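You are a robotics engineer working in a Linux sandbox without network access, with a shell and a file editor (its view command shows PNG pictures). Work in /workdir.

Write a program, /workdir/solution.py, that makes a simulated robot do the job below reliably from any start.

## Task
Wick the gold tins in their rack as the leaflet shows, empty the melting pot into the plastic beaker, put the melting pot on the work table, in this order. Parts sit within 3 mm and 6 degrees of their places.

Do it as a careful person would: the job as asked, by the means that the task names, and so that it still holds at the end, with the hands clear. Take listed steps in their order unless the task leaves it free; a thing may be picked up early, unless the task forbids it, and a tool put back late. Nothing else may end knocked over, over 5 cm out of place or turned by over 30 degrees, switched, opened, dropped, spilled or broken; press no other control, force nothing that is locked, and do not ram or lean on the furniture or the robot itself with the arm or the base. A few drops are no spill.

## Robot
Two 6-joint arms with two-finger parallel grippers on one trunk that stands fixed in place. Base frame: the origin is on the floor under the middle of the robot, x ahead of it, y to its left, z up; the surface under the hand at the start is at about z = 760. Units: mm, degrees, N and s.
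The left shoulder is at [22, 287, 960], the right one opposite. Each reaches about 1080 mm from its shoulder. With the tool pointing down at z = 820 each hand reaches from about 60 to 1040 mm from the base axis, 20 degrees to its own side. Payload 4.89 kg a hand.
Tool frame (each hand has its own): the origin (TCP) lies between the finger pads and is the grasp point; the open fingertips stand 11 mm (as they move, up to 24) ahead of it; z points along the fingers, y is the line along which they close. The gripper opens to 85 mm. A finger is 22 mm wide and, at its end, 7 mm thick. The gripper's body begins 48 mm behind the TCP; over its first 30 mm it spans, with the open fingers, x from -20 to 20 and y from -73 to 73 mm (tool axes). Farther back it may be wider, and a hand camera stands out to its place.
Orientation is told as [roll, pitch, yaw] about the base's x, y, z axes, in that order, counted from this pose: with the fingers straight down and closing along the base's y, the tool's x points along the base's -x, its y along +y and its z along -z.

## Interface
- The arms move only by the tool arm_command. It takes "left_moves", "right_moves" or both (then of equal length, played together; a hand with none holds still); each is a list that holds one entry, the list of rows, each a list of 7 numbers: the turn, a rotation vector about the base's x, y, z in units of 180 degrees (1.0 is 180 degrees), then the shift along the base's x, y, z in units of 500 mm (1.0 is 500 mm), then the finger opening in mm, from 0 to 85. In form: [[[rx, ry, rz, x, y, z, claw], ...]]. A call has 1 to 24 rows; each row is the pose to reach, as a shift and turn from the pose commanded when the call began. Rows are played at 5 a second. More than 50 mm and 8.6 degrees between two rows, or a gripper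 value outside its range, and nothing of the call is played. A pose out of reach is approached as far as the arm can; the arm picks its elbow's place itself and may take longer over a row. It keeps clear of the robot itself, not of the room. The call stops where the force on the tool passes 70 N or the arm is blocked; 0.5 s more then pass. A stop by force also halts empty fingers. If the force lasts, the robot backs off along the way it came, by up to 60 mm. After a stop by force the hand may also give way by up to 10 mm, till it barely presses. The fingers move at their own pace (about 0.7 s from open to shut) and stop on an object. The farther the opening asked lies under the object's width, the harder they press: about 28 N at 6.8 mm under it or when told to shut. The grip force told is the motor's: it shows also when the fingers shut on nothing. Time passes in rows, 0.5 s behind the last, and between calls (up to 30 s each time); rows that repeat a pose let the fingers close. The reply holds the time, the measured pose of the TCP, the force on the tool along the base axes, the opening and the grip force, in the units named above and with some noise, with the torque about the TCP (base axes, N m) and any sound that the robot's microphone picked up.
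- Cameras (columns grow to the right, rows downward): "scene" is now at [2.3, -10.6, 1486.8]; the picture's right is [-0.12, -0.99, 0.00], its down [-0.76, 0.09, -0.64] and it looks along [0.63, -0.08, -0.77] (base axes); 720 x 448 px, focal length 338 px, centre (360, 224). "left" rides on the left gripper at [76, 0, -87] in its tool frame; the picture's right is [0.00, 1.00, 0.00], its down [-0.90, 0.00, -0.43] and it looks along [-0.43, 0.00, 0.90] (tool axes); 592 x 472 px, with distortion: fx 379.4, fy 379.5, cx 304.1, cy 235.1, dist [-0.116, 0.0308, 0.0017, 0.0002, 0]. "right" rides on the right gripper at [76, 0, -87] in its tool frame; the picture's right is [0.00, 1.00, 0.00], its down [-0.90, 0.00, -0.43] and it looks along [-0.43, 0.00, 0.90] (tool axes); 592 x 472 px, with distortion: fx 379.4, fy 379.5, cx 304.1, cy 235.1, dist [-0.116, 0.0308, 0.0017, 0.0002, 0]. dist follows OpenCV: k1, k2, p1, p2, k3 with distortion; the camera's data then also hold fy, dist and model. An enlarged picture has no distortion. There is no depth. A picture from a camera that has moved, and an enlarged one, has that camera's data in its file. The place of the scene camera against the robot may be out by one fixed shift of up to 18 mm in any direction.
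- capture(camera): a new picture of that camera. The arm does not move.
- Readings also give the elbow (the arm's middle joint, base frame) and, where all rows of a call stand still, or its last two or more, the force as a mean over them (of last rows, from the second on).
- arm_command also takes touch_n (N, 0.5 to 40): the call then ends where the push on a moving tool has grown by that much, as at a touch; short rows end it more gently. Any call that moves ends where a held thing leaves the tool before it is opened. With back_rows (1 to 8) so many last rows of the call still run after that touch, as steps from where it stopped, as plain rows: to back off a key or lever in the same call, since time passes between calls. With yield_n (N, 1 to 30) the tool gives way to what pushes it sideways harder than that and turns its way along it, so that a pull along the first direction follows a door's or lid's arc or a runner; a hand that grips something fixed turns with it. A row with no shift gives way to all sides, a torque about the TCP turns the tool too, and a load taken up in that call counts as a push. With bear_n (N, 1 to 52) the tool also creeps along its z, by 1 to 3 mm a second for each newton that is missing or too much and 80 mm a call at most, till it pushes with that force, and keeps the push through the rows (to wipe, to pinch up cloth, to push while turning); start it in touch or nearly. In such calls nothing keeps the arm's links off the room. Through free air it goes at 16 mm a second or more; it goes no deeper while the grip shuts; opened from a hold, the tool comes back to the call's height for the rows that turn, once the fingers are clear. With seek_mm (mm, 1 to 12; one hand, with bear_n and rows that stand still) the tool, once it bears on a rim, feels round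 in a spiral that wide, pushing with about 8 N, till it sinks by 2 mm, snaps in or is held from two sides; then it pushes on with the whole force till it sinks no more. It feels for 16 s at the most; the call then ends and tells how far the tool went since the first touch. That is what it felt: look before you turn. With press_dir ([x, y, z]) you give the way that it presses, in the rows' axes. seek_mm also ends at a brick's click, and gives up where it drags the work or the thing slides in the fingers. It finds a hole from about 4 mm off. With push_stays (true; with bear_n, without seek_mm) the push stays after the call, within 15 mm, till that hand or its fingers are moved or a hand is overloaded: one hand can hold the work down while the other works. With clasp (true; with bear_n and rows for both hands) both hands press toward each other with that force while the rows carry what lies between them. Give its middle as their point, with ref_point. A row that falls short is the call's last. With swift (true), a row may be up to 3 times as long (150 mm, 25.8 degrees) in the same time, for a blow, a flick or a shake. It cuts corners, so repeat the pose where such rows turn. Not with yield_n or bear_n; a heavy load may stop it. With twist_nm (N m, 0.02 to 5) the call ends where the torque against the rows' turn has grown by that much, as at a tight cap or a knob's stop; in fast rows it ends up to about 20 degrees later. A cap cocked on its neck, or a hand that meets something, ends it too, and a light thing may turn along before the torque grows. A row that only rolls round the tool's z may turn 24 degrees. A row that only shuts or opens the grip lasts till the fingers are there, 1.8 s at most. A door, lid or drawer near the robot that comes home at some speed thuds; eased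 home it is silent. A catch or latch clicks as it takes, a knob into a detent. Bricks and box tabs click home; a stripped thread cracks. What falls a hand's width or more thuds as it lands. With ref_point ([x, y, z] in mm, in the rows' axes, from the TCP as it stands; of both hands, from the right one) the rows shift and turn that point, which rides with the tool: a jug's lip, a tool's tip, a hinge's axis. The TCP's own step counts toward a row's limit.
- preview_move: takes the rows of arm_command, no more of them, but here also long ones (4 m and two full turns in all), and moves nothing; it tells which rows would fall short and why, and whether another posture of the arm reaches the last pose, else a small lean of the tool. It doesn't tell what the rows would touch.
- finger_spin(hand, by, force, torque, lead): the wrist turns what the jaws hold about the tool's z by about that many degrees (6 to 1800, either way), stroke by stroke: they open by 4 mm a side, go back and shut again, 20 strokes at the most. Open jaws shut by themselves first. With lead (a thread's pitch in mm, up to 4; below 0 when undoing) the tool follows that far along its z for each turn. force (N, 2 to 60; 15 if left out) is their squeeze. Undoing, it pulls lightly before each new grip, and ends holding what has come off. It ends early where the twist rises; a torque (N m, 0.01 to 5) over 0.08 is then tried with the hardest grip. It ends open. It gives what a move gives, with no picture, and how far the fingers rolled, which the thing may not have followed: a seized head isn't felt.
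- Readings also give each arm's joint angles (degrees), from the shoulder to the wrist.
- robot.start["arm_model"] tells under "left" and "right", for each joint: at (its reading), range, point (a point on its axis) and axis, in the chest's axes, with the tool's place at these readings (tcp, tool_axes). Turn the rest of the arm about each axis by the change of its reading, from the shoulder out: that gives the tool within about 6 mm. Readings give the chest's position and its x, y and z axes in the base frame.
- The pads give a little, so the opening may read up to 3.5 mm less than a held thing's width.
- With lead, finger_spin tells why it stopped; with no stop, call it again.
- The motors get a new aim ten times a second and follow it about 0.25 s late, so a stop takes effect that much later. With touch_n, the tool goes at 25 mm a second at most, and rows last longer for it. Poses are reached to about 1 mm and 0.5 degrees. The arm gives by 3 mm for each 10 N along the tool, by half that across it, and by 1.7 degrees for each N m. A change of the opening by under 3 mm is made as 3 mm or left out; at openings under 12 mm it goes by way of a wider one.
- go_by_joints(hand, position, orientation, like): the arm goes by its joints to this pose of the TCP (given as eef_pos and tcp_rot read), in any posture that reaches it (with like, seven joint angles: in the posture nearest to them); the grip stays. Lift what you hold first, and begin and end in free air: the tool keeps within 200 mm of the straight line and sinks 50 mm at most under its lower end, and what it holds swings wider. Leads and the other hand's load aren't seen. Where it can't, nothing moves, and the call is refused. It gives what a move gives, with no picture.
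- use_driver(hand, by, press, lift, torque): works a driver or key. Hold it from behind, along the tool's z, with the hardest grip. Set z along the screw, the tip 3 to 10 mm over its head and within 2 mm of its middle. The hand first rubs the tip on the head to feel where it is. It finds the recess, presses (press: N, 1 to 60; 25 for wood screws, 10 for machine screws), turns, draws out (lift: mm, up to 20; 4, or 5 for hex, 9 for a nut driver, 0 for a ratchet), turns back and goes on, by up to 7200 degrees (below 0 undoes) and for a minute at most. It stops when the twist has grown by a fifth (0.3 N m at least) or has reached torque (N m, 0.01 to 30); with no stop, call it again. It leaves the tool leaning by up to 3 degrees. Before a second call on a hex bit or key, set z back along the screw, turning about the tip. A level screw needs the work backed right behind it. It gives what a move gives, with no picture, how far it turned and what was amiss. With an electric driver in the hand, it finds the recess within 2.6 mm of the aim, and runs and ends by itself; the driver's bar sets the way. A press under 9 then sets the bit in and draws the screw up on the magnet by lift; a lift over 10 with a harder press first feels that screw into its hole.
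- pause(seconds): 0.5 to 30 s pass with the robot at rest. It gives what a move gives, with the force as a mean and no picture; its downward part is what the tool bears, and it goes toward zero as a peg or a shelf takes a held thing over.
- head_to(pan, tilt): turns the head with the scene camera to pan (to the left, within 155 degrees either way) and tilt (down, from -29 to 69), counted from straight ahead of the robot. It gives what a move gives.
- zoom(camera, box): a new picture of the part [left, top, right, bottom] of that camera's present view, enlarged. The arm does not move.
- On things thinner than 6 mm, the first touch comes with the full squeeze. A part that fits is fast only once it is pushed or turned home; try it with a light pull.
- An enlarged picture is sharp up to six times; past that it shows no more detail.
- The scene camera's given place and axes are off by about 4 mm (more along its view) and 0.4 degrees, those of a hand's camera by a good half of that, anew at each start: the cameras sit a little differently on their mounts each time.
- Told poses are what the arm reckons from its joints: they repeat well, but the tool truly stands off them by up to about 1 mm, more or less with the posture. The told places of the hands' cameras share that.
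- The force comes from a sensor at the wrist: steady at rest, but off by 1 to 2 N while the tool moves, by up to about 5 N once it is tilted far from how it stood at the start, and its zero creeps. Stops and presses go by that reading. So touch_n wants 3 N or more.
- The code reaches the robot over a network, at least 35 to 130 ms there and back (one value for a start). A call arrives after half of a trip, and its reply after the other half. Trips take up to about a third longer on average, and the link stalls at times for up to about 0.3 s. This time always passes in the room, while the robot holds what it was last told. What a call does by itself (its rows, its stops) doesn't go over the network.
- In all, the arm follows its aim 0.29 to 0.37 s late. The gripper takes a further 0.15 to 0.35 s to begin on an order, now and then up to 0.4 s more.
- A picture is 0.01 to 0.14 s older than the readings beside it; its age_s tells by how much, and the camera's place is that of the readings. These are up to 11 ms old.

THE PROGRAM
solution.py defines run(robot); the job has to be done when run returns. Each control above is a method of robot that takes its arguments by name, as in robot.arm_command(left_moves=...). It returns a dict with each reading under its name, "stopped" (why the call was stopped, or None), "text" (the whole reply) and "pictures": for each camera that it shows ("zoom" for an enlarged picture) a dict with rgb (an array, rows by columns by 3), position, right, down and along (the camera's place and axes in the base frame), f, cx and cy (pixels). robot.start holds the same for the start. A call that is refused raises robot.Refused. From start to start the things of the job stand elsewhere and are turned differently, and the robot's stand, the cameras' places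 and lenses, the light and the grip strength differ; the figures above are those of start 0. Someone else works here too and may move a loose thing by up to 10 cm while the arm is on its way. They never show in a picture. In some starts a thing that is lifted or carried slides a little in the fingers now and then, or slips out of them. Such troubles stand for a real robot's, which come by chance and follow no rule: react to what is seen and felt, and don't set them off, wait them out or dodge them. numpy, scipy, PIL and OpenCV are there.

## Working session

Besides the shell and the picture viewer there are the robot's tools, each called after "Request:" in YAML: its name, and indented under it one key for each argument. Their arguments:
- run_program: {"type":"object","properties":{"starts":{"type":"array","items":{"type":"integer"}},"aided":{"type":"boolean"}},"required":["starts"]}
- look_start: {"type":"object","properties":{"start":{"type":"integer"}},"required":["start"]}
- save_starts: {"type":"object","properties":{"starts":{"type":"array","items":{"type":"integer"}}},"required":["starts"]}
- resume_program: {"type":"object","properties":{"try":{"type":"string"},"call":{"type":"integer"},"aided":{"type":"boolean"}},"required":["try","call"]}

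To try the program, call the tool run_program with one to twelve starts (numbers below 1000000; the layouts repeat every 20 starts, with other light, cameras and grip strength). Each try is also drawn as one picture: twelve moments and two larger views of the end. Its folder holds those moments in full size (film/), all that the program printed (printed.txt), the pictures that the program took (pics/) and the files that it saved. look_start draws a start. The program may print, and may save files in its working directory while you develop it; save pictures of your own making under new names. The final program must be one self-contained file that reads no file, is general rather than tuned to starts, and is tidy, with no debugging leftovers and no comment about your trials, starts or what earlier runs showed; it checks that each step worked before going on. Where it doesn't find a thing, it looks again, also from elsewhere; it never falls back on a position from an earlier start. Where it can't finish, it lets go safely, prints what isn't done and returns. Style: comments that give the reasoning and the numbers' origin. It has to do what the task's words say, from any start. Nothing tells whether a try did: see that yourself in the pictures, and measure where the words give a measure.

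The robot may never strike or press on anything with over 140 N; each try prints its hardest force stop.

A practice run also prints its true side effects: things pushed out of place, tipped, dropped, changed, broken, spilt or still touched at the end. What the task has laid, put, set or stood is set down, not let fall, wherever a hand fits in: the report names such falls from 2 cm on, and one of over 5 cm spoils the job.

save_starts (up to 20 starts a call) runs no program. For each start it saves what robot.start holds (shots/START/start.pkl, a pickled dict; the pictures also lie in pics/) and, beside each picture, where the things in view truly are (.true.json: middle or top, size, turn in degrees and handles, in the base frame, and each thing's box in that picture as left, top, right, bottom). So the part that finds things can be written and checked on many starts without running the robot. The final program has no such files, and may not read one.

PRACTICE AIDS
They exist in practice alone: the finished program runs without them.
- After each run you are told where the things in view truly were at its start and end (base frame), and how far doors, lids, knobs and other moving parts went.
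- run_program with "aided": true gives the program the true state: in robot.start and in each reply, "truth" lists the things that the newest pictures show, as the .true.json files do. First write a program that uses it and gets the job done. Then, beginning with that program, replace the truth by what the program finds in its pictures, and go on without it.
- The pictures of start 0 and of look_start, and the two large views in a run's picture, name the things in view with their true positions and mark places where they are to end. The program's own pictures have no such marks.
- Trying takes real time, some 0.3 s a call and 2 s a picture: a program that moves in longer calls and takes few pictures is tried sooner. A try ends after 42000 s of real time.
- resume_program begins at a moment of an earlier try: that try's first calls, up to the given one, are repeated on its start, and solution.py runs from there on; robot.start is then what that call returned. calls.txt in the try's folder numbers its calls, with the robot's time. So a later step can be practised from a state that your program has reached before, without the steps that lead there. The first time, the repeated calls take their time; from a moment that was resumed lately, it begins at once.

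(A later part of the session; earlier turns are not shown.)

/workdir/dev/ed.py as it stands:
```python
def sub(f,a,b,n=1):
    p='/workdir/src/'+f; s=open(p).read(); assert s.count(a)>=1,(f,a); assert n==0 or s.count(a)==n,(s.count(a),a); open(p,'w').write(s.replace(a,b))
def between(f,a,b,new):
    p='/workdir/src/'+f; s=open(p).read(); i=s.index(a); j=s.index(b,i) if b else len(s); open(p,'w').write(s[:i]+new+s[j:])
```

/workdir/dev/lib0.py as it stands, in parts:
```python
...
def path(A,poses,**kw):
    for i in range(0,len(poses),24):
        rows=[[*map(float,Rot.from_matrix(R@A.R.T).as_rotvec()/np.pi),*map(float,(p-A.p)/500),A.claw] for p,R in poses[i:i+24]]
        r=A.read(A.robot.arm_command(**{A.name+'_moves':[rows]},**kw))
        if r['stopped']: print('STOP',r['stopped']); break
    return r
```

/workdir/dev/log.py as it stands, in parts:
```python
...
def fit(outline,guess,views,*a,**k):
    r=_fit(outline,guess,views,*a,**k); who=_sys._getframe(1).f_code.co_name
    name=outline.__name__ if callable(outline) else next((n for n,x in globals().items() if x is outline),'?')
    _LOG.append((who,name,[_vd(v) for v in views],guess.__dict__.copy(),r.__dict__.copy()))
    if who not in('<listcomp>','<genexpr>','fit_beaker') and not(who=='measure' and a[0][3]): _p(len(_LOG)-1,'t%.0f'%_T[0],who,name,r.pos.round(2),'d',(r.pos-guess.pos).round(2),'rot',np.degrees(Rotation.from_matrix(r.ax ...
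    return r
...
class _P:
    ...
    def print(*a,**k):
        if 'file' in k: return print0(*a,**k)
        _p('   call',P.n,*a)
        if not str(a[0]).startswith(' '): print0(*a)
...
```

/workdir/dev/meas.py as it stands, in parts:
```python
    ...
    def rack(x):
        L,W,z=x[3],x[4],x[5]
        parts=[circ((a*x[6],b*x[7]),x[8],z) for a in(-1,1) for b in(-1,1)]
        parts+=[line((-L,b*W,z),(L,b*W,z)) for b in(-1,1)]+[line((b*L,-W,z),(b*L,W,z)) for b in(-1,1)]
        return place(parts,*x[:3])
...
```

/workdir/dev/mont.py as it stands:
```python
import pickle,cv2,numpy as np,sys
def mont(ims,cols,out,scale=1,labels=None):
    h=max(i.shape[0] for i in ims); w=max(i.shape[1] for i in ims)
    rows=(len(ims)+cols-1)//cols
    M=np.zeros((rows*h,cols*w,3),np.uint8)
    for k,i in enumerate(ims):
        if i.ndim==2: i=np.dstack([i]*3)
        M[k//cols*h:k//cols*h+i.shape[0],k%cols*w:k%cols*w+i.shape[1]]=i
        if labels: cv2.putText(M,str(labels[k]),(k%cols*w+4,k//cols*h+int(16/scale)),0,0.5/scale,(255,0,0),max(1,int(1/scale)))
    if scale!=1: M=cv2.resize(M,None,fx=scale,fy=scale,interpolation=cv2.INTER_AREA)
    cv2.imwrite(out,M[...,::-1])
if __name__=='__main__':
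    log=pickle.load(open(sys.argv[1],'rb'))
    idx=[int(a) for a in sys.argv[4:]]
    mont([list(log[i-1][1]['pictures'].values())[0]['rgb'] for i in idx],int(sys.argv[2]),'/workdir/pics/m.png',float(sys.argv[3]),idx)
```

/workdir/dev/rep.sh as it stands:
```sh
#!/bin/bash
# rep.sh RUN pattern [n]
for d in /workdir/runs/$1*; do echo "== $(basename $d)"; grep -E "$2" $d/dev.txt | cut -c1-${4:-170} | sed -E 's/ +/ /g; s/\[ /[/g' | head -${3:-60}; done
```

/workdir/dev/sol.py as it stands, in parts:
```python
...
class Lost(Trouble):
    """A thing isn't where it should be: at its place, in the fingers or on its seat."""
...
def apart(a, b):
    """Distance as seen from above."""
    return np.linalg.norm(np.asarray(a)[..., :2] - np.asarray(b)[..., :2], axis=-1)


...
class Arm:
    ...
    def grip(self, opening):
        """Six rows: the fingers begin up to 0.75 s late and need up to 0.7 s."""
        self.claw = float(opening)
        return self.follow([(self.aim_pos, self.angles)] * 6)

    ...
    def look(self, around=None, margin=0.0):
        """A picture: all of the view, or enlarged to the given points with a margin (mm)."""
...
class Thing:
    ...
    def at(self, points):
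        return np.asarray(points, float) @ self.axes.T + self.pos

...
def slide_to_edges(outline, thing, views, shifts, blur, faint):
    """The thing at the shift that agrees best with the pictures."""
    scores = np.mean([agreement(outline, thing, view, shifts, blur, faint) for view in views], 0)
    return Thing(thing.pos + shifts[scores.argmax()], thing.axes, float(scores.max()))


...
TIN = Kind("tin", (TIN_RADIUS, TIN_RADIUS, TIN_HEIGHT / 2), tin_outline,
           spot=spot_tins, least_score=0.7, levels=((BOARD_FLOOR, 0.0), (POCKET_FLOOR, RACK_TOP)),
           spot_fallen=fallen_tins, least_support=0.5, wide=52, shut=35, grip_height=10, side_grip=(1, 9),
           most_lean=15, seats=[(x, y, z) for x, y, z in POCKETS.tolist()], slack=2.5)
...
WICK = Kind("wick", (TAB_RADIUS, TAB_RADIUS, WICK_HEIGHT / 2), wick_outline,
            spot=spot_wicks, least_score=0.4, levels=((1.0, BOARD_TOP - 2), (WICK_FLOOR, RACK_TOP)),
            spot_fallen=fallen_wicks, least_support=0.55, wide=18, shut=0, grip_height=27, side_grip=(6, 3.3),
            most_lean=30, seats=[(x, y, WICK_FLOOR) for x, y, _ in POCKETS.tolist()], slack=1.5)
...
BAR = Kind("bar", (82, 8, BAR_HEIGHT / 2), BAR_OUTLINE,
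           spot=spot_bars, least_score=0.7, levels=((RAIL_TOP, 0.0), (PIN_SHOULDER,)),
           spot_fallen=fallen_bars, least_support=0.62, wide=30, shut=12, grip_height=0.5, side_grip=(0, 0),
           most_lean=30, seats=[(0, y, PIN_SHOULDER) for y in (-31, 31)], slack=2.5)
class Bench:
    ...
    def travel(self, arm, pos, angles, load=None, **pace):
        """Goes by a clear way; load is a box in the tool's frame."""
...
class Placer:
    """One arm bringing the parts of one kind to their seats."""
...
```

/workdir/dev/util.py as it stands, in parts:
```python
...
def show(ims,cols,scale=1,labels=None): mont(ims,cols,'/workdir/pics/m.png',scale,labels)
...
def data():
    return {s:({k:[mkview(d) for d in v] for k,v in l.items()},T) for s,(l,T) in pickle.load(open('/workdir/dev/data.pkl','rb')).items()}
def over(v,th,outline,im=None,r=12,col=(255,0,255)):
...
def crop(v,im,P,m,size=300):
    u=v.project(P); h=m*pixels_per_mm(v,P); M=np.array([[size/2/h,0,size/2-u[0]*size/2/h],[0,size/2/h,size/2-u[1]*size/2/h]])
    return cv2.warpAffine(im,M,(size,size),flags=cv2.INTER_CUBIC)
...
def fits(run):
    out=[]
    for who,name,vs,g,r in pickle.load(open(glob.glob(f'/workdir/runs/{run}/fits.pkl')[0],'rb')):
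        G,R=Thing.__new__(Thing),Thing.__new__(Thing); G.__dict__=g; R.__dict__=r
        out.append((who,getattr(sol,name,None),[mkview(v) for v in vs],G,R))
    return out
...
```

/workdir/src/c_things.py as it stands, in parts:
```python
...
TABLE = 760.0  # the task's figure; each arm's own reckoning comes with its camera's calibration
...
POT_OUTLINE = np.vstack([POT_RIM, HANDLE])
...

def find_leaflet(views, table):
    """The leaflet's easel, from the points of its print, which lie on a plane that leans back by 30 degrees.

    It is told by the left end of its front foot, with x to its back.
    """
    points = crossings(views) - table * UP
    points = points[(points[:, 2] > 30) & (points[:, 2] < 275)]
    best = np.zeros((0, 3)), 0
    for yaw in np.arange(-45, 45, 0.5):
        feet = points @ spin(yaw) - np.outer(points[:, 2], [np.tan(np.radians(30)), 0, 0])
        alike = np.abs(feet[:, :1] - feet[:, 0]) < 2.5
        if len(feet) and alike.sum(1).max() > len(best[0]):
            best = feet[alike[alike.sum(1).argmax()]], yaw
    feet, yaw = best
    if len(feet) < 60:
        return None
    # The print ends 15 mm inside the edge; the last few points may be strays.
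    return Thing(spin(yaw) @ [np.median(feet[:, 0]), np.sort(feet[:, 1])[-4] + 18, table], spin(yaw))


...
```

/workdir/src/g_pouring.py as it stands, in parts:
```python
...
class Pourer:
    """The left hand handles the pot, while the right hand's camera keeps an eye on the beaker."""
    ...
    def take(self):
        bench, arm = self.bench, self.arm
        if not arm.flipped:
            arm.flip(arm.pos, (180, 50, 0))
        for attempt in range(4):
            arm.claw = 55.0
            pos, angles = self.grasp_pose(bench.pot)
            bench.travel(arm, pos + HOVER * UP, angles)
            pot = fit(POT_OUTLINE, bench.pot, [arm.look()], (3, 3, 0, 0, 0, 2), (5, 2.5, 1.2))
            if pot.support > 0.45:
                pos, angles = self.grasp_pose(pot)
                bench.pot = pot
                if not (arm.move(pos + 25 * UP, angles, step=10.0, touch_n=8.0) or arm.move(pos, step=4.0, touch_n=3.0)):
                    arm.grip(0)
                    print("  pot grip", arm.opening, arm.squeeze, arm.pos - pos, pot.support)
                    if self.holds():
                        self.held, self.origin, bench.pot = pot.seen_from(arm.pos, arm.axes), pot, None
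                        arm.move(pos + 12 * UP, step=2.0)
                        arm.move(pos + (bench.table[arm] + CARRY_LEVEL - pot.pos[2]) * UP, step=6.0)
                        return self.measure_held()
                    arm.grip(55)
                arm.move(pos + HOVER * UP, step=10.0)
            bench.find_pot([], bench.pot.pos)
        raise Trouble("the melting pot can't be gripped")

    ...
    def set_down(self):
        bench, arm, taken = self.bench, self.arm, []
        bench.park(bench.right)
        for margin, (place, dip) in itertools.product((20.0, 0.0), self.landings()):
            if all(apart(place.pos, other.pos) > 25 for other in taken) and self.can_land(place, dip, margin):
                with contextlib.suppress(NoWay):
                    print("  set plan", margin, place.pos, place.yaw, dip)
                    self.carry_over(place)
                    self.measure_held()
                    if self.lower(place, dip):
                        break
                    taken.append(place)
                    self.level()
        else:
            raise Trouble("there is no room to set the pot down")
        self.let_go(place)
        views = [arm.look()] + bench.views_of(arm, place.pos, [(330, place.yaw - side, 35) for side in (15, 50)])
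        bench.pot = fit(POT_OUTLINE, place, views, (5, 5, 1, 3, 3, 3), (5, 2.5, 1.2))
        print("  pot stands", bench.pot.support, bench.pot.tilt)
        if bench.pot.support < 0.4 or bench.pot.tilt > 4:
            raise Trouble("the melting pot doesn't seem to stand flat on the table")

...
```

```bash
cd /workdir/dev; cat > /tmp/e6.py <<'E'
import sys; sys.path.insert(0,'/workdir/dev')
from ed import *
f='g_pouring.py'
sub(f,'''            pot = fit(POT_OUTLINE, bench.pot, [arm.look()], (3, 3, 0, 0, 0, 2), (5, 2.5, 1.2))
''','''            pot = fit_pot(bench.pot, [arm.look()], (3, 3, 0, 0, 0, 2))
''')
sub(f,"bench.pot = fit(POT_OUTLINE, place, views, (5, 5, 1, 3, 3, 3), (5, 2.5, 1.2))","bench.pot = fit_pot(place, views, (3, 3, 1, 3, 3, 3))")
sub('c_things.py','''def find_leaflet(''','''def fit_pot(guess, views, leeway):
    """Slides the outline about first, or one edge of the rim could be taken for the other, 9 mm off."""
    shifts = np.array(list(itertools.product(np.arange(-15, 16, 1.5), np.arange(-15, 16, 1.5), [0])))
    return fit(POT_OUTLINE, slide_to_edges(POT_OUTLINE, guess, views, shifts, 0.8, 0.03), views, leeway, (3, 2, 1.2))


def find_leaflet(''')
E
python3 /tmp/e6.py; cd ..; ./build.sh dev/log.py; cd dev; cat > t56.py <<'E'
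from util import *
for d in sorted(glob.glob('/workdir/runs/02[67]_start*'))[::2]+sorted(glob.glob('/workdir/runs/03[12]_start*')):
    run=d.split('/')[-1]; F=fits(run); o=[]
    for who,ol,vs,g,t in F:
        if who in('take','set_down'):
            r=fit_pot(g,vs,(3,3,0,0,0,2) if who=='take' else (3,3,1,3,3,3)); o.append('%s %.2f>%.2f d%.1f t%.1f'%(who[:4],t.support,r.support,apart(r.pos,t.pos),r.tilt))
    print(run,*o,sep=' | ')
E
timeout 500 python3 t56.py; cat > exp9.py <<'E'


# ---- dev: forced drops with a leaning hand, so that parts land lying
_run9=run
def run(robot):
    rng=np.random.default_rng(int(abs(robot.start['left_eef_pos'][0]*10))+SEED); n={}
    when={TIN:[rng.integers(0,4)],WICK:rng.choice(6,2,replace=False),BAR:[rng.integers(0,2)]}
    put=Placer.put
    def put2(s,seat):
        i=n[s.kind]=n.get(s.kind,-1)+1; arm=s.arm
        if i in when[s.kind]:
            frac=rng.uniform(0,1.1); goal=s.bench.rack.at(seat); at=arm.aim_pos+frac*(goal-arm.aim_pos)*[1,1,0]; at[2]=TABLE+(115 if frac>.4 else 85)
            lean=0 if s.kind is BAR else rng.choice([0,55,55]) if s.kind is TIN else 55
            for yaw in (arm.angles[0],-90,-150,90,0):
                with contextlib.suppress(NoWay):
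                    s.bench.travel(arm,at,(yaw,lean,0)); break
            print("  FAULT drop",s.kind.name,round(frac,2),arm.angles.round()); arm.grip(s.kind.wide+10)
            raise Lost("forced")
        return put(s,seat)
    Placer.put=put2
    Pourer.pour=Pourer.put_away=lambda s:None
    _run9(robot)
SEED=0
E
cd ..; ./build.sh dev/exp9.py dev/log.py
```

```text
026_start0 | take 0.68>0.72 d0.1 t0.0 | set_ 0.64>0.63 d1.0 t1.9
026_start15 | take 0.72>0.71 d0.0 t0.0
026_start19 | take 0.69>0.65 d0.1 t0.0 | set_ 0.87>0.91 d0.9 t0.3
026_start7 | take 0.67>0.68 d0.0 t0.0 | set_ 0.88>0.88 d1.1 t0.2
027_start101 | take 0.67>0.69 d0.0 t0.0 | set_ 0.83>0.83 d1.3 t0.3
027_start103 | take 0.63>0.64 d0.0 t0.0 | set_ 0.68>0.79 d0.3 t0.5
027_start106 | take 0.57>0.66 d0.1 t0.0 | set_ 0.80>0.84 d1.9 t0.3
027_start110 | take 0.73>0.71 d0.1 t0.0 | set_ 0.89>0.89 d0.9 t0.5
027_start112 | take 0.73>0.72 d0.0 t0.0 | set_ 0.92>0.90 d1.4 t0.3
027_start115 | take 0.68>0.73 d0.0 t0.0 | set_ 0.84>0.91 d2.7 t0.2
031_start106 | take 0.57>0.65 d0.1 t0.0 | take 0.51>0.56 d0.0 t0.0 | set_ 0.83>0.83 d1.9 t0.2
031_start12 | take 0.62>0.65 d0.2 t0.0 | set_ 0.81>0.81 d1.3 t0.1
031_start14 | take 0.66>0.68 d0.0 t0.0 | set_ 0.73>0.83 d1.6 t0.2
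031_start3 | take 0.63>0.64 d0.1 t0.0 | take 0.47>0.58 d9.9 t0.0 | set_ 0.62>0.74 d4.5 t0.3
031_start9 | take 0.68>0.68 d0.1 t0.0 | set_ 0.59>0.88 d3.8 t0.1
032_start201
032_start204 | take 0.25>0.27 d10.2 t0.0 | take 0.63>0.68 d0.1 t0.0 | set_ 0.70>0.67 d0.5 t1.4
032_start207 | take 0.32>0.34 d12.1 t0.0 | take 0.62>0.64 d0.1 t0.0 | set_ 0.72>0.65 d2.2 t1.4
032_start210 | take 0.34>0.31 d17.8 t0.0 | take 0.65>0.69 d0.2 t0.0 | set_ 0.64>0.70 d1.9 t1.7
032_start213 | take 0.29>0.26 d17.8 t0.0 | take 0.60>0.63 d0.1 t0.0 | take 0.58>0.59 d0.4 t0.0 | set_ 0.68>0.65 d0.4 t1.2
032_start218 | take 0.37>0.33 d18.8 t0.0 | take 0.59>0.63 d0.1 t0.0 | set_ 0.78>0.72 d0.8 t1.6
```

Request:
run_program:
  starts: [221,222,225,228,231,236]
  aided: true

```text
start 221: the program ran to its end; ended at 597 s after 303 calls; force stops 0; side effects: none; picture: runs/033_start221/film.png
truly, at the start (base frame, mm): wicking rack middle [647.0, 95.0, 790.0], turned 89.0 degrees; gold tealight tin middle [611.0, 324.0, 773.0], turned -95.0 degrees; gold tealight tin middle [605.0, 252.0, 773.0], turned -95.0 degrees; gold tealight tin middle [538.0, 313.0, 773.0], turned -79.0 degrees; gold tealight tin middle [525.0, 251.0, 773.0], turned -136.0 degrees; tabbed wick middle [461.0, -204.0, 780.0], turned 43.0 degrees; tabbed wick middle [517.0, -111.0, 784.0], turned -88.0 degrees; tabbed wick middle [462.0, -66.0, 780.0], turned -107.0 degrees; tabbed wick middle [461.0, -127.0, 780.0], turned -45.0 degrees; wick bar middle [578.0, -131.0, 779.0], turned -88.0 degrees; wick bar middle [628.0, -129.0, 779.0], turned -88.0 degrees; melting pot middle [882.0, 424.0, 864.0], turned -109.0 degrees; plastic beaker middle [794.0, 249.0, 816.0], turned 132.0 degrees; work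 table top [865.0, -223.0, 760.0], turned -90.0 degrees; tin board middle [572.0, 291.0, 764.0], turned -95.0 degrees; wick board middle [573.0, -131.0, 767.0], turned -88.0 degrees
truly, at the end (base frame, mm): wicking rack middle [647.0, 95.0, 790.0], turned 89.0 degrees; gold tealight tin middle [678.0, 125.0, 781.0], turned -90.0 degrees; gold tealight tin middle [677.0, 63.0, 781.0], turned -78.0 degrees; gold tealight tin middle [617.0, 127.0, 781.0], turned -90.0 degrees; gold tealight tin middle [615.0, 65.0, 781.0], turned -137.0 degrees; tabbed wick middle [616.0, 127.0, 793.0], turned -45.0 degrees; wick bar middle [578.0, -131.0, 779.0], turned -88.0 degrees; wick bar middle [732.0, 105.0, 766.0], turned -96.0 degrees; melting pot middle [882.0, 424.0, 864.0], turned -109.0 degrees; plastic beaker middle [794.0, 249.0, 816.0], turned 132.0 degrees; work table top [865.0, -223.0, 760.0], turned -90.0 degrees; wicking leaflet middle [601.0, -476.0, 893.0], turned -85.0 degrees
truly, parts that move: power strip switch turns from -12 (shut) to 12 (open) degrees: 12 at the start, 12 to 12 on the way, 12 at the end; heat dial turns from 0 (shut) to 180 (open) degrees: 0 at the start, 0 to 0 on the way, 0 at the end
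Stopped, as there is no room to grip a bar. Not done: standing the wicks and laying the bars, emptying the melting pot, putting the melting pot on the table.

start 222: the program ran to its end; ended at 570 s after 258 calls; force stops 0; side effects: none; picture: runs/033_start222/film.png
truly, at the start (base frame, mm): wicking rack middle [457.0, -124.0, 790.0], turned -77.0 degrees; gold tealight tin middle [482.0, 117.0, 773.0], turned -7.0 degrees; gold tealight tin middle [483.0, 30.0, 773.0], turned -35.0 degrees; gold tealight tin middle [403.0, 113.0, 773.0], turned -93.0 degrees; gold tealight tin middle [400.0, 41.0, 773.0], turned -93.0 degrees; tabbed wick middle [360.0, -401.0, 780.0], turned -155.0 degrees; tabbed wick middle [361.0, -346.0, 780.0], turned 151.0 degrees; tabbed wick middle [541.0, -310.0, 780.0], turned 57.0 degrees; tabbed wick middle [541.0, -419.0, 780.0], turned -138.0 degrees; wick bar middle [455.0, -335.0, 779.0], turned -90.0 degrees; wick bar middle [505.0, -335.0, 779.0], turned -90.0 degrees; melting pot middle [793.0, 225.0, 864.0], turned -103.0 degrees; plastic beaker middle [602.0, 47.0, 805.0], turned -24.0 degrees; work table top [765.0, -422.0, 760.0], turned -90.0 degrees; power strip switch middle [617.0, 346.0, 790.0], turned to 12.0 degrees (shut -12.0, open 12.0); tin board middle [437.0, 75.0, 764.0], turned -93.0 degrees
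truly, at the end (base frame, mm): wicking rack middle [457.0, -124.0, 790.0], turned -77.0 degrees; gold tealight tin middle [480.0, -86.0, 781.0], turned -51.0 degrees; gold tealight tin middle [434.0, -161.0, 781.0], turned -80.0 degrees; gold tealight tin middle [419.0, -100.0, 781.0], turned -108.0 degrees; gold tealight tin middle [494.0, -146.0, 781.0], turned 15.0 degrees; tabbed wick middle [480.0, -87.0, 793.0], turned -155.0 degrees; tabbed wick middle [434.0, -161.0, 793.0], turned 144.0 degrees; tabbed wick middle [420.0, -101.0, 793.0], turned 57.0 degrees; tabbed wick middle [497.0, -131.0, 791.0], turned -131.0 degrees; wick bar middle [455.0, -335.0, 779.0], turned -90.0 degrees; wick bar middle [505.0, -335.0, 779.0], turned -90.0 degrees; melting pot middle [793.0, 225.0, 864.0], turned -103.0 degrees; plastic beaker middle [602.0, 47.0, 805.0], turned -24.0 degrees; work table top [765.0, -422.0, 760.0], turned -90.0 degrees; empty tealight tin middle [749.0, 478.0, 870.0], turned -107.0 degrees; wicking leaflet middle [551.0, -673.0, 893.0], turned -95.0 degrees
truly, parts that move: power strip switch turns from -12 (shut) to 12 (open) degrees: 12 at the start, 12 to 12 on the way, 12 at the end
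Stopped, as there is no room to grip a wick. Not done: standing the wicks and laying the bars, emptying the melting pot, putting the melting pot on the table.

start 225: the program ran to its end; ended at 564 s after 252 calls; force stops 0; side effects: none; picture: runs/033_start225/film.png
truly, at the start (base frame, mm): wicking rack middle [404.0, 29.0, 790.0], turned 48.0 degrees; gold tealight tin middle [443.0, 273.0, 773.0], turned -88.0 degrees; gold tealight tin middle [445.0, 201.0, 773.0], turned -88.0 degrees; gold tealight tin middle [351.0, 274.0, 773.0], turned -61.0 degrees; gold tealight tin middle [373.0, 199.0, 773.0], turned -88.0 degrees; tabbed wick middle [307.0, -102.0, 780.0], turned -157.0 degrees; tabbed wick middle [488.0, -174.0, 780.0], turned 11.0 degrees; wick bar middle [405.0, -185.0, 779.0], turned -90.0 degrees; wick bar middle [455.0, -185.0, 779.0], turned -90.0 degrees; melting pot middle [713.0, 373.0, 864.0], turned -110.0 degrees; plastic beaker middle [528.0, 195.0, 805.0], turned 103.0 degrees; work table top [715.0, -273.0, 760.0], turned -90.0 degrees; wick board middle [400.0, -185.0, 767.0], turned -90.0 degrees
truly, at the end (base frame, mm): wicking rack middle [404.0, 29.0, 790.0], turned 48.0 degrees; gold tealight tin middle [448.0, 30.0, 781.0], turned -88.0 degrees; gold tealight tin middle [360.0, 26.0, 781.0], turned -178.0 degrees; gold tealight tin middle [401.0, 72.0, 781.0], turned -40.0 degrees; gold tealight tin middle [406.0, -15.0, 781.0], turned -90.0 degrees; tabbed wick middle [401.0, 72.0, 793.0], turned -157.0 degrees; tabbed wick middle [360.0, 27.0, 793.0], turned 11.0 degrees; tabbed wick middle [419.0, 29.0, 784.0], turned 164.0 degrees; tabbed wick middle [345.0, -251.0, 784.0],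 turned -90.0 degrees; wick bar middle [405.0, -185.0, 779.0], turned -90.0 degrees; wick bar middle [455.0, -185.0, 779.0], turned -90.0 degrees; melting pot middle [713.0, 373.0, 864.0], turned -110.0 degrees; plastic beaker middle [528.0, 195.0, 805.0], turned 103.0 degrees; work table top [715.0, -273.0, 760.0], turned -90.0 degrees; wicking leaflet middle [523.0, -532.0, 893.0], turned -90.0 degrees; power strip switch middle [552.0, 513.0, 790.0], turned to 12.0 degrees (shut -12.0, open 12.0)
truly, parts that move: power strip switch turns from -12 (shut) to 12 (open) degrees: 12 at the start, 12 to 12 on the way, 12 at the end; heat dial turns from 0 (shut) to 180 (open) degrees: 0 at the start, 0 to 0 on the way, 0 at the end
Stopped, as there is no room to grip a wick. Not done: standing the wicks and laying the bars, emptying the melting pot, putting the melting pot on the table.

start 228: the program ran to its end; ended at 735 s after 377 calls; force stops 0; side effects: none; picture: runs/033_start228/film.png
truly, at the start (base frame, mm): wicking rack middle [469.0, -72.0, 790.0], turned -73.0 degrees; gold tealight tin middle [454.0, 167.0, 773.0], turned -86.0 degrees; gold tealight tin middle [459.0, 96.0, 773.0], turned -86.0 degrees; gold tealight tin middle [382.0, 162.0, 773.0], turned -86.0 degrees; gold tealight tin middle [387.0, 90.0, 773.0], turned -86.0 degrees; tabbed wick middle [493.0, -258.0, 780.0], turned -48.0 degrees; tabbed wick middle [345.0, -263.0, 784.0], turned -90.0 degrees; tabbed wick middle [366.0, -383.0, 780.0], turned -165.0 degrees; tabbed wick middle [312.0, -363.0, 780.0], turned 20.0 degrees; wick bar middle [405.0, -285.0, 779.0], turned -90.0 degrees; wick bar middle [455.0, -285.0, 779.0], turned -90.0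 degrees; melting pot middle [731.0, 275.0, 864.0], turned -104.0 degrees; plastic beaker middle [688.0, 100.0, 816.0], turned -118.0 degrees; work table top [715.0, -373.0, 760.0], turned -90.0 degrees; wicking leaflet middle [508.0, -624.0, 893.0], turned -89.0 degrees; tin board middle [421.0, 129.0, 764.0], turned -86.0 degrees
truly, at the end (base frame, mm): wicking rack middle [469.0, -72.0, 790.0], turned -73.0 degrees; gold tealight tin middle [431.0, -51.0, 781.0], turned -60.0 degrees; gold tealight tin middle [448.0, -110.0, 781.0], turned 165.0 degrees; gold tealight tin middle [489.0, -33.0, 781.0], turned 168.0 degrees; gold tealight tin middle [508.0, -93.0, 781.0], turned -60.0 degrees; tabbed wick middle [490.0, -33.0, 793.0], turned -48.0 degrees; tabbed wick middle [508.0, -92.0, 793.0], turned -90.0 degrees; tabbed wick middle [430.0, -51.0, 793.0], turned -165.0 degrees; tabbed wick middle [449.0, -111.0, 793.0], turned -95.0 degrees; wick bar middle [439.0, -81.0, 800.0], turned -73.0 degrees; wick bar middle [499.0, -62.0, 800.0], turned -73.0 degrees; melting pot middle [731.0, 275.0, 864.0], turned -104.0 degrees; plastic beaker middle [688.0, 100.0, 816.0], turned -118.0 degrees; work table top [715.0, -373.0, 760.0], turned -90.0 degrees; wicking leaflet middle [508.0, -624.0, 893.0], turned -89.0 degrees; empty tealight tin middle [699.0, 528.0, 870.0], turned -107.0 degrees
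truly, parts that move: power strip switch turns from -12 (shut) to 12 (open) degrees: 12 at the start, 12 to 12 on the way, 12 at the end; heat dial turns from 0 (shut) to 180 (open) degrees: 0 at the start, 0 to 0 on the way, 0 at the end
The tins are wicked, the wax is in the beaker and the melting pot stands on the table.

start 231: the program ran to its end; ended at 626 s after 301 calls; force stops 0; side effects: none; picture: runs/033_start231/film.png
truly, at the start (base frame, mm): wicking rack middle [535.0, -16.0, 790.0], turned 165.0 degrees; gold tealight tin middle [535.0, 240.0, 773.0], turned -180.0 degrees; gold tealight tin middle [537.0, 162.0, 773.0], turned -123.0 degrees; gold tealight tin middle [427.0, 213.0, 773.0], turned 131.0 degrees; gold tealight tin middle [453.0, 132.0, 773.0], turned 7.0 degrees; tabbed wick middle [460.0, -160.0, 784.0], turned -84.0 degrees; tabbed wick middle [465.0, -204.0, 784.0], turned -84.0 degrees; tabbed wick middle [469.0, -248.0, 784.0], turned -84.0 degrees; tabbed wick middle [411.0, -259.0, 780.0], turned -14.0 degrees; wick bar middle [527.0, -219.0, 779.0], turned -84.0 degrees; wick bar middle [576.0, -214.0, 779.0], turned -84.0 degrees; melting pot middle [832.0, 324.0, 864.0], turned -109.0 degrees; plastic beaker middle [698.0, 150.0, 805.0], turned -37.0 degrees; work table top [815.0, -323.0, 760.0], turned -90.0 degrees; tin board middle [484.0, 183.0, 764.0], turned -90.0 degrees
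truly, at the end (base frame, mm): wicking rack middle [535.0, -16.0, 790.0], turned 165.0 degrees; gold tealight tin middle [513.0, 21.0, 781.0], turned 25.0 degrees; gold tealight tin middle [498.0, -39.0, 781.0], turned -122.0 degrees; gold tealight tin middle [572.0, 6.0, 781.0], turned 146.0 degrees; gold tealight tin middle [557.0, -54.0, 781.0], turned 6.0 degrees; tabbed wick middle [573.0, 5.0, 794.0], turned -84.0 degrees; tabbed wick middle [556.0, -54.0, 793.0], turned -84.0 degrees; tabbed wick middle [503.0, -26.0, 790.0], turned 127.0 degrees; tabbed wick middle [411.0, -259.0, 780.0], turned -14.0 degrees; wick bar middle [527.0, -219.0, 779.0], turned -84.0 degrees; wick bar middle [576.0, -214.0, 779.0], turned -84.0 degrees; melting pot middle [832.0, 324.0, 864.0], turned -109.0 degrees; plastic beaker middle [698.0, 150.0, 805.0], turned -37.0 degrees; work table top [815.0, -323.0, 760.0], turned -90.0 degrees; wicking leaflet middle [609.0, -560.0, 893.0], turned -87.0 degrees
truly, parts that move: power strip switch turns from -12 (shut) to 12 (open) degrees: 12 at the start, 12 to 12 on the way, 12 at the end; heat dial turns from 0 (shut) to 180 (open) degrees: 0 at the start, 0 to 0 on the way, 0 at the end
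Stopped, as there is no room to grip a wick. Not done: standing the wicks and laying the bars, emptying the melting pot, putting the melting pot on the table.

start 236: the program ran to its end; ended at 453 s after 201 calls; force stops 0; side effects: none; picture: runs/033_start236/film.png
truly, at the start (base frame, mm): wicking rack middle [471.0, 80.0, 790.0], turned 141.0 degrees; gold tealight tin middle [475.0, 322.0, 773.0], turned -85.0 degrees; gold tealight tin middle [482.0, 250.0, 773.0], turned -85.0 degrees; gold tealight tin middle [381.0, 331.0, 773.0], turned 68.0 degrees; gold tealight tin middle [410.0, 243.0, 773.0], turned -85.0 degrees; tabbed wick middle [357.0, -116.0, 780.0], turned 160.0 degrees; tabbed wick middle [395.0, -113.0, 784.0], turned -90.0 degrees; tabbed wick middle [389.0, -238.0, 780.0], turned -83.0 degrees; tabbed wick middle [395.0, -201.0, 784.0], turned -90.0 degrees; wick bar middle [455.0, -135.0, 779.0], turned -90.0 degrees; wick bar middle [505.0, -135.0, 779.0], turned -90.0 degrees; melting pot middle [787.0, 423.0, 864.0], turned -101.0 degrees; plastic beaker middle [602.0, 244.0, 805.0], turned 145.0 degrees; work table top [765.0, -223.0, 760.0], turned -90.0 degrees
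truly, at the end (base frame, mm): wicking rack middle [471.0, 80.0, 790.0], turned 141.0 degrees; gold tealight tin middle [427.0, 75.0, 781.0], turned -105.0 degrees; gold tealight tin middle [476.0, 36.0, 781.0], turned -104.0 degrees; gold tealight tin middle [466.0, 124.0, 781.0], turned -49.0 degrees; gold tealight tin middle [514.0, 85.0, 781.0], turned -84.0 degrees; tabbed wick middle [469.0, 257.0, 784.0], turned 157.0 degrees; tabbed wick middle [389.0, -238.0, 780.0], turned -83.0 degrees; tabbed wick middle [395.0, -201.0, 784.0], turned -90.0 degrees; wick bar middle [455.0, -135.0, 779.0], turned -90.0 degrees; wick bar middle [505.0, -135.0, 779.0], turned -90.0 degrees; melting pot middle [787.0, 423.0, 864.0], turned -101.0 degrees; plastic beaker middle [602.0, 244.0, 805.0], turned 145.0 degrees; work table top [765.0, -223.0, 760.0], turned -90.0 degrees; wicking leaflet middle [560.0, -458.0, 893.0], turned -87.0 degrees; power strip switch middle [606.0, 536.0, 790.0], turned to 12.0 degrees (shut -12.0, open 12.0); tin board middle [442.0, 282.0, 764.0], turned -85.0 degrees
truly, parts that move: power strip switch turns from -12 (shut) to 12 (open) degrees: 12 at the start, 12 to 12 on the way, 12 at the end
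Stopped, as the right arm didn't get through: it fell short of its aim. Not done: standing the wicks and laying the bars, emptying the melting pot, putting the melting pot on the table.
```

```bash
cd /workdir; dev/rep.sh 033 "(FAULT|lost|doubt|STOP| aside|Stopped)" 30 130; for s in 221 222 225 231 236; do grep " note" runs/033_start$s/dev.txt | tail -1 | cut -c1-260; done
```

```text
== 033_start221
 call 70 FAULT drop tin 1.01 [45. 0. 0.]
 call 71 lost forced [678.7 122.7 875. ]
 call 108 lost there is no tin between the fingers [536.7 313.2 865.5]
 call 160 t353 STOP stopped in row 6 (right hand): the held thing left the tool; the commanded pose is now the measured one
 call 160 lost the right hand lost its load [515.5 -110.4 872.2]
 call 280 FAULT drop bar 1.05 [-88. 0. 0.]
 call 281 lost forced [679.1 105.2 875.1]
 call 302 Stopped, as there is no room to grip a bar. Not done: standing the wicks and laying the bars, emptying the melting pot
== 033_start222
 call 70 FAULT drop tin 1.02 [60. 55. 0.]
 call 71 lost forced [419.2 -104.3 875.6]
 call 164 FAULT drop wick 0.48 [0. 55. 0.]
 call 165 lost forced [418.6 -221.4 875.1]
 call 185 aside [482. 118. 764.] [180. 60. 0.] [0.4 -0.1 3.5] stopped in row 12 (right hand): the force on the tool chang
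 call 245 FAULT drop wick 0.83 [-75. 55. 0.]
 call 246 lost forced [502.2 -191.2 875.2]
 call 257 Stopped, as there is no room to grip a wick. Not done: standing the wicks and laying the bars, emptying the melting po
== 033_start225
 call 69 lost there is no tin between the fingers [443.6 272.4 866.3]
 call 107 FAULT drop tin 0.83 [60. 55. 0.]
 call 108 lost forced [393.4 107. 875.3]
 call 201 FAULT drop wick 0.79 [0. 55. 0.]
 call 202 lost forced [426.8 -19.8 875. ]
 call 222 aside [443. 272. 763.] [0. -42. 0.] [-0.5 -0.6 3.7] stopped in row 12 (right hand): the force on the tool chang
 call 238 FAULT drop wick 0.8 [105. 55. 0.]
 call 239 lost forced [415.5 42.2 875.1]
 call 251 Stopped, as there is no room to grip a wick. Not done: standing the wicks and laying the bars, emptying the melting po
== 033_start228
 call 28 lost the fingers met something on their way to a tin [459.6 95.6 865.2]
 call 46 FAULT drop tin 0.12 [60. 0. 0.]
 call 47 lost forced [402.2 67.6 845. ]
 call 104 t247 STOP stopped in row 7 (left hand): the held thing left the tool; the commanded pose is now the measured one
 call 104 lost the left hand lost its load [453.6 166.8 862.7]
 call 237 FAULT drop wick 0.98 [0. 55. 0.]
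 call 238 lost forced [445.6 -114.5 874.6]
 call 288 FAULT drop bar 0.22 [-90. 0. 0.]
 call 289 lost forced [464.6 -236.1 845.2]
== 033_start231
 call 90 FAULT drop tin 0.18 [30. 55. 0.]
 call 91 lost forced [531.3 201.7 844.7]
 call 141 doubt tin
 call 231 aside [538. 161. 763.] [0. 0. 0.] [0.2 0.1 2.2] stopped in row 13 (right hand): the force on the tool changed by as 
 call 269 FAULT drop wick 1.01 [60. 55. 0.]
 call 270 lost forced [513.5 23.9 875.2]
 call 288 FAULT drop wick 0.65 [61. 55. 0.]
 call 289 lost forced [500.6 -20.2 875. ]
 call 300 Stopped, as there is no room to grip a wick. Not done: standing the wicks and laying the bars, emptying the melting po
== 033_start236
 call 70 FAULT drop tin 0.66 [0. 55. 0.]
 call 71 lost forced [444.2 158.3 875.4]
 call 174 FAULT drop wick 0.6 [0. 55. 0.]
 call 175 lost forced [450.4 4.3 875.4]
 call 195 Stopped, as the right arm didn't get through: it fell short of its aim. Not done: standing the wicks and laying the ba
   call 290   note bar [679. 105. 770.] 3 [([576.9, -130.4, 778.8], 0, 0.82), ([731.1, 106.0, 764.7], 0, 0.72)]
   call 257   note wick [ 487. -136.  771.] 4 [([497.0, -130.7, 791.8], 54, 0.79)]
   call 251   note wick [431. -13. 771.] 4 [([345.7, -252.2, 784.6], 0, 0.87), ([420.0, 27.4, 785.0], 98, 0.67)]
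   call 300   note wick [473. -71. 771.] 4 [([410.9, -258.2, 780.3], 0, 0.8), ([503.0, -26.0, 791.6], 57, 0.71)]
   call 186   note wick [393.   4. 770.] 4 [([389.2, -238.3, 779.8], 0, 0.88), ([395.2, -201.5, 784.1], 0, 0.87), ([433.8, 4.4, 763.8], 101, 0.68)]
```

```bash
cd /workdir/dev; awk '/call (13[0-9]|14[0-9]|22[0-9]|23[01]) /' ../runs/033_start231/dev.txt | cut -c1-200 | sed -E 's/ +/ /g'; grep -E "measure_held|look_at_seat" ../runs/033_start231/dev.txt | cut -c1-140 | sed -E 's/ +/ /g' | sed -n 6,16p; tail -12 ../runs/033_start236/dev.txt | cut -c1-170| sed -E 's/ +/ /g'; cat > t57.py <<'E'
from util import *
ims=[]
for run in ('033_start222','033_start225','033_start231','033_start221'):
    F=fits(run); f=[f for f in F[-40:] if f[0]=='fit_freely' or f[0]=='measure']; f=max(f,key=lambda f:f[4].support-.004*apart(f[4].pos,{'2':(497,-131),'5':(420,27),'1':(503,-26) if '231' in run else (732,105)}[run[-1]]))
    for v in f[2][:3]: ims.append(crop(v,v.rgb,f[4].pos,70 if '221' not in run else 120,320))
show(ims,6,.7)
E
python3 t57.py
```

```text
 call 130 tipped [ 4.1 1.7 -0. ]
 call 136 put tin tool [-0.22 -0.6 ] high -0.4 [-0.3 -0.4 0.3] 37.6 12.1 [30. 0.9 0.5] True
 call 140 rack [535.27 -16.45 758.97] 165.2 0.87
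 call 141 doubt tin
 call 144 rack [535.23 -16.77 758.8 ] 165.1 0.93
 call 221 put wick tool [-0.01 -0.06] high 18.0 [-0.1 0. 0.7] 2.4 28.1 [0. 0. 0.] True
 call 224 rack [535.14 -16.35 760.55] 165.2 0.9
 call 227 put wick tool [-0.01 0.01] high 18.0 [-0.4 -0.2 0.5] 2.4 28.1 [0. 0. 0.] True
 call 231 aside [538. 161. 763.] [0. 0. 0.] [0.2 0.1 2.2] stopped in row 13 (right hand): the force on the tool changed by as much as was asked; the commanded pose now lies on the row's line, as f
66 t178 look_at_seat TIN_RIM [572.85 6.16 771.11] d [-0.41 0.47 0. ] rot [-0.1 0.4 0. ] s0.99
89 t238 measure_held held_tin_outline [ 2.81 -0.29 29.22] d [ 2.46 -0.29 -3.73] rot [ 0. 3.6 -0. ] s0.87
95 t251 measure_held held_tin_outline [ 2.85 -0.32 29.06] d [ 0.04 -0.03 -0.16] rot [ 0. -0.2 0. ] s0.89
101 t265 measure_held held_tin_outline [ 0.14 -0.47 32.56] d [-2.71 -0.15 3.5 ] rot [ 0.8 -4.1 -0. ] s0.85
107 t282 look_at_seat TIN_RIM [512.05 20.43 770.97] d [-1.19 -1.03 0. ] rot [-2.6 3.1 0. ] s0.75
204 t360 measure_held held_tab_outline [ 0.35 0.21 50.43] d [0.44 0.21 0. ] rot [0. 0. 0.] s1.00
210 t377 look_at_seat wick_outline [574.21 4.91 774.11] d [ 0.93 -0.78 0. ] rot [0. 0. 0.] s0.65
217 t393 measure_held held_tab_outline [ 0. 0.15 50.98] d [-0.02 0.15 0. ] rot [0. 0. 0.] s0.96
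223 t402 measure_held held_tab_outline [-0.07 0.16 50.98] d [-0.07 0.01 0. ] rot [0. 0. 0.] s0.96
229 t411 measure_held held_tab_outline [-0.01 0.15 50.98] d [ 0.06 -0.01 0. ] rot [0. 0. 0.] s0.92
235 t420 measure_held held_tab_outline [-0. 0.15 50.98] d [0. 0.01 0. ] rot [0. 0. 0.] s0.92
243 t399 fit_freely wick_outline [414.24 4.04 767.57] d [-1.48 0.44 0.33] rot [ 0.3 2.6 -0.3] s0.78
244 t399 fit_freely wick_outline [418.42 3.57 764.1 ] d [-1.26 -0.13 -2.56] rot [ 3.6 -5.9 -0.4] s0.55
245 t399 fit_freely wick_outline [423.64 4.07 764.82] d [ 0. 0.28 -1.26] rot [-4.6 -1.5 0.6] s0.47
246 t399 fit_freely wick_outline [469.69 5.2 757.82] d [ 0.54 0.37 -1.61] rot [0.4 1. 0. ] s0.56
247 t399 fit_freely wick_outline [463.7 6.26 759.78] d [-1.49 1.52 -0.23] rot [-2.3 -1.2 2.7] s0.62
248 t399 fit_freely wick_outline [461.98 6.9 760.21] d [ 0.75 2.25 -0.38] rot [-2.8 -0.3 3.2] s0.66
249 t399 fit_freely wick_outline [460.38 5.13 759.44] d [ 3.1 0.57 -1.73] rot [-1.6 1.2 0.4] s0.61
250 t399 fit_freely wick_outline [453.44 7.98 764.12] d [0.12 3.51 2.37] rot [16.6 -9.5 9.3] s0.56
 call 186 note wick [393. 4. 770.] 4 [([389.2, -238.3, 779.8], 0, 0.88), ([395.2, -201.5, 784.1], 0, 0.87), ([433.8, 4.4, 763.8], 101, 0.68)]
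251 t416 fetch wick_outline [413.7 3.8 767.61] d [-0.51 -0.23 0. ] rot [0. 0. 0.] s0.51
 call 193 grip 2.4 23.6 [181. -12. 0.] stopped in row 12 (right hand): the force on the tool changed by as much as was asked; the commanded pose now lies on the row
 call 195 Stopped, as the right arm didn't get through: it fell short of its aim. Not done: standing the wicks and laying the bars, emptying the melting pot, putting th
```

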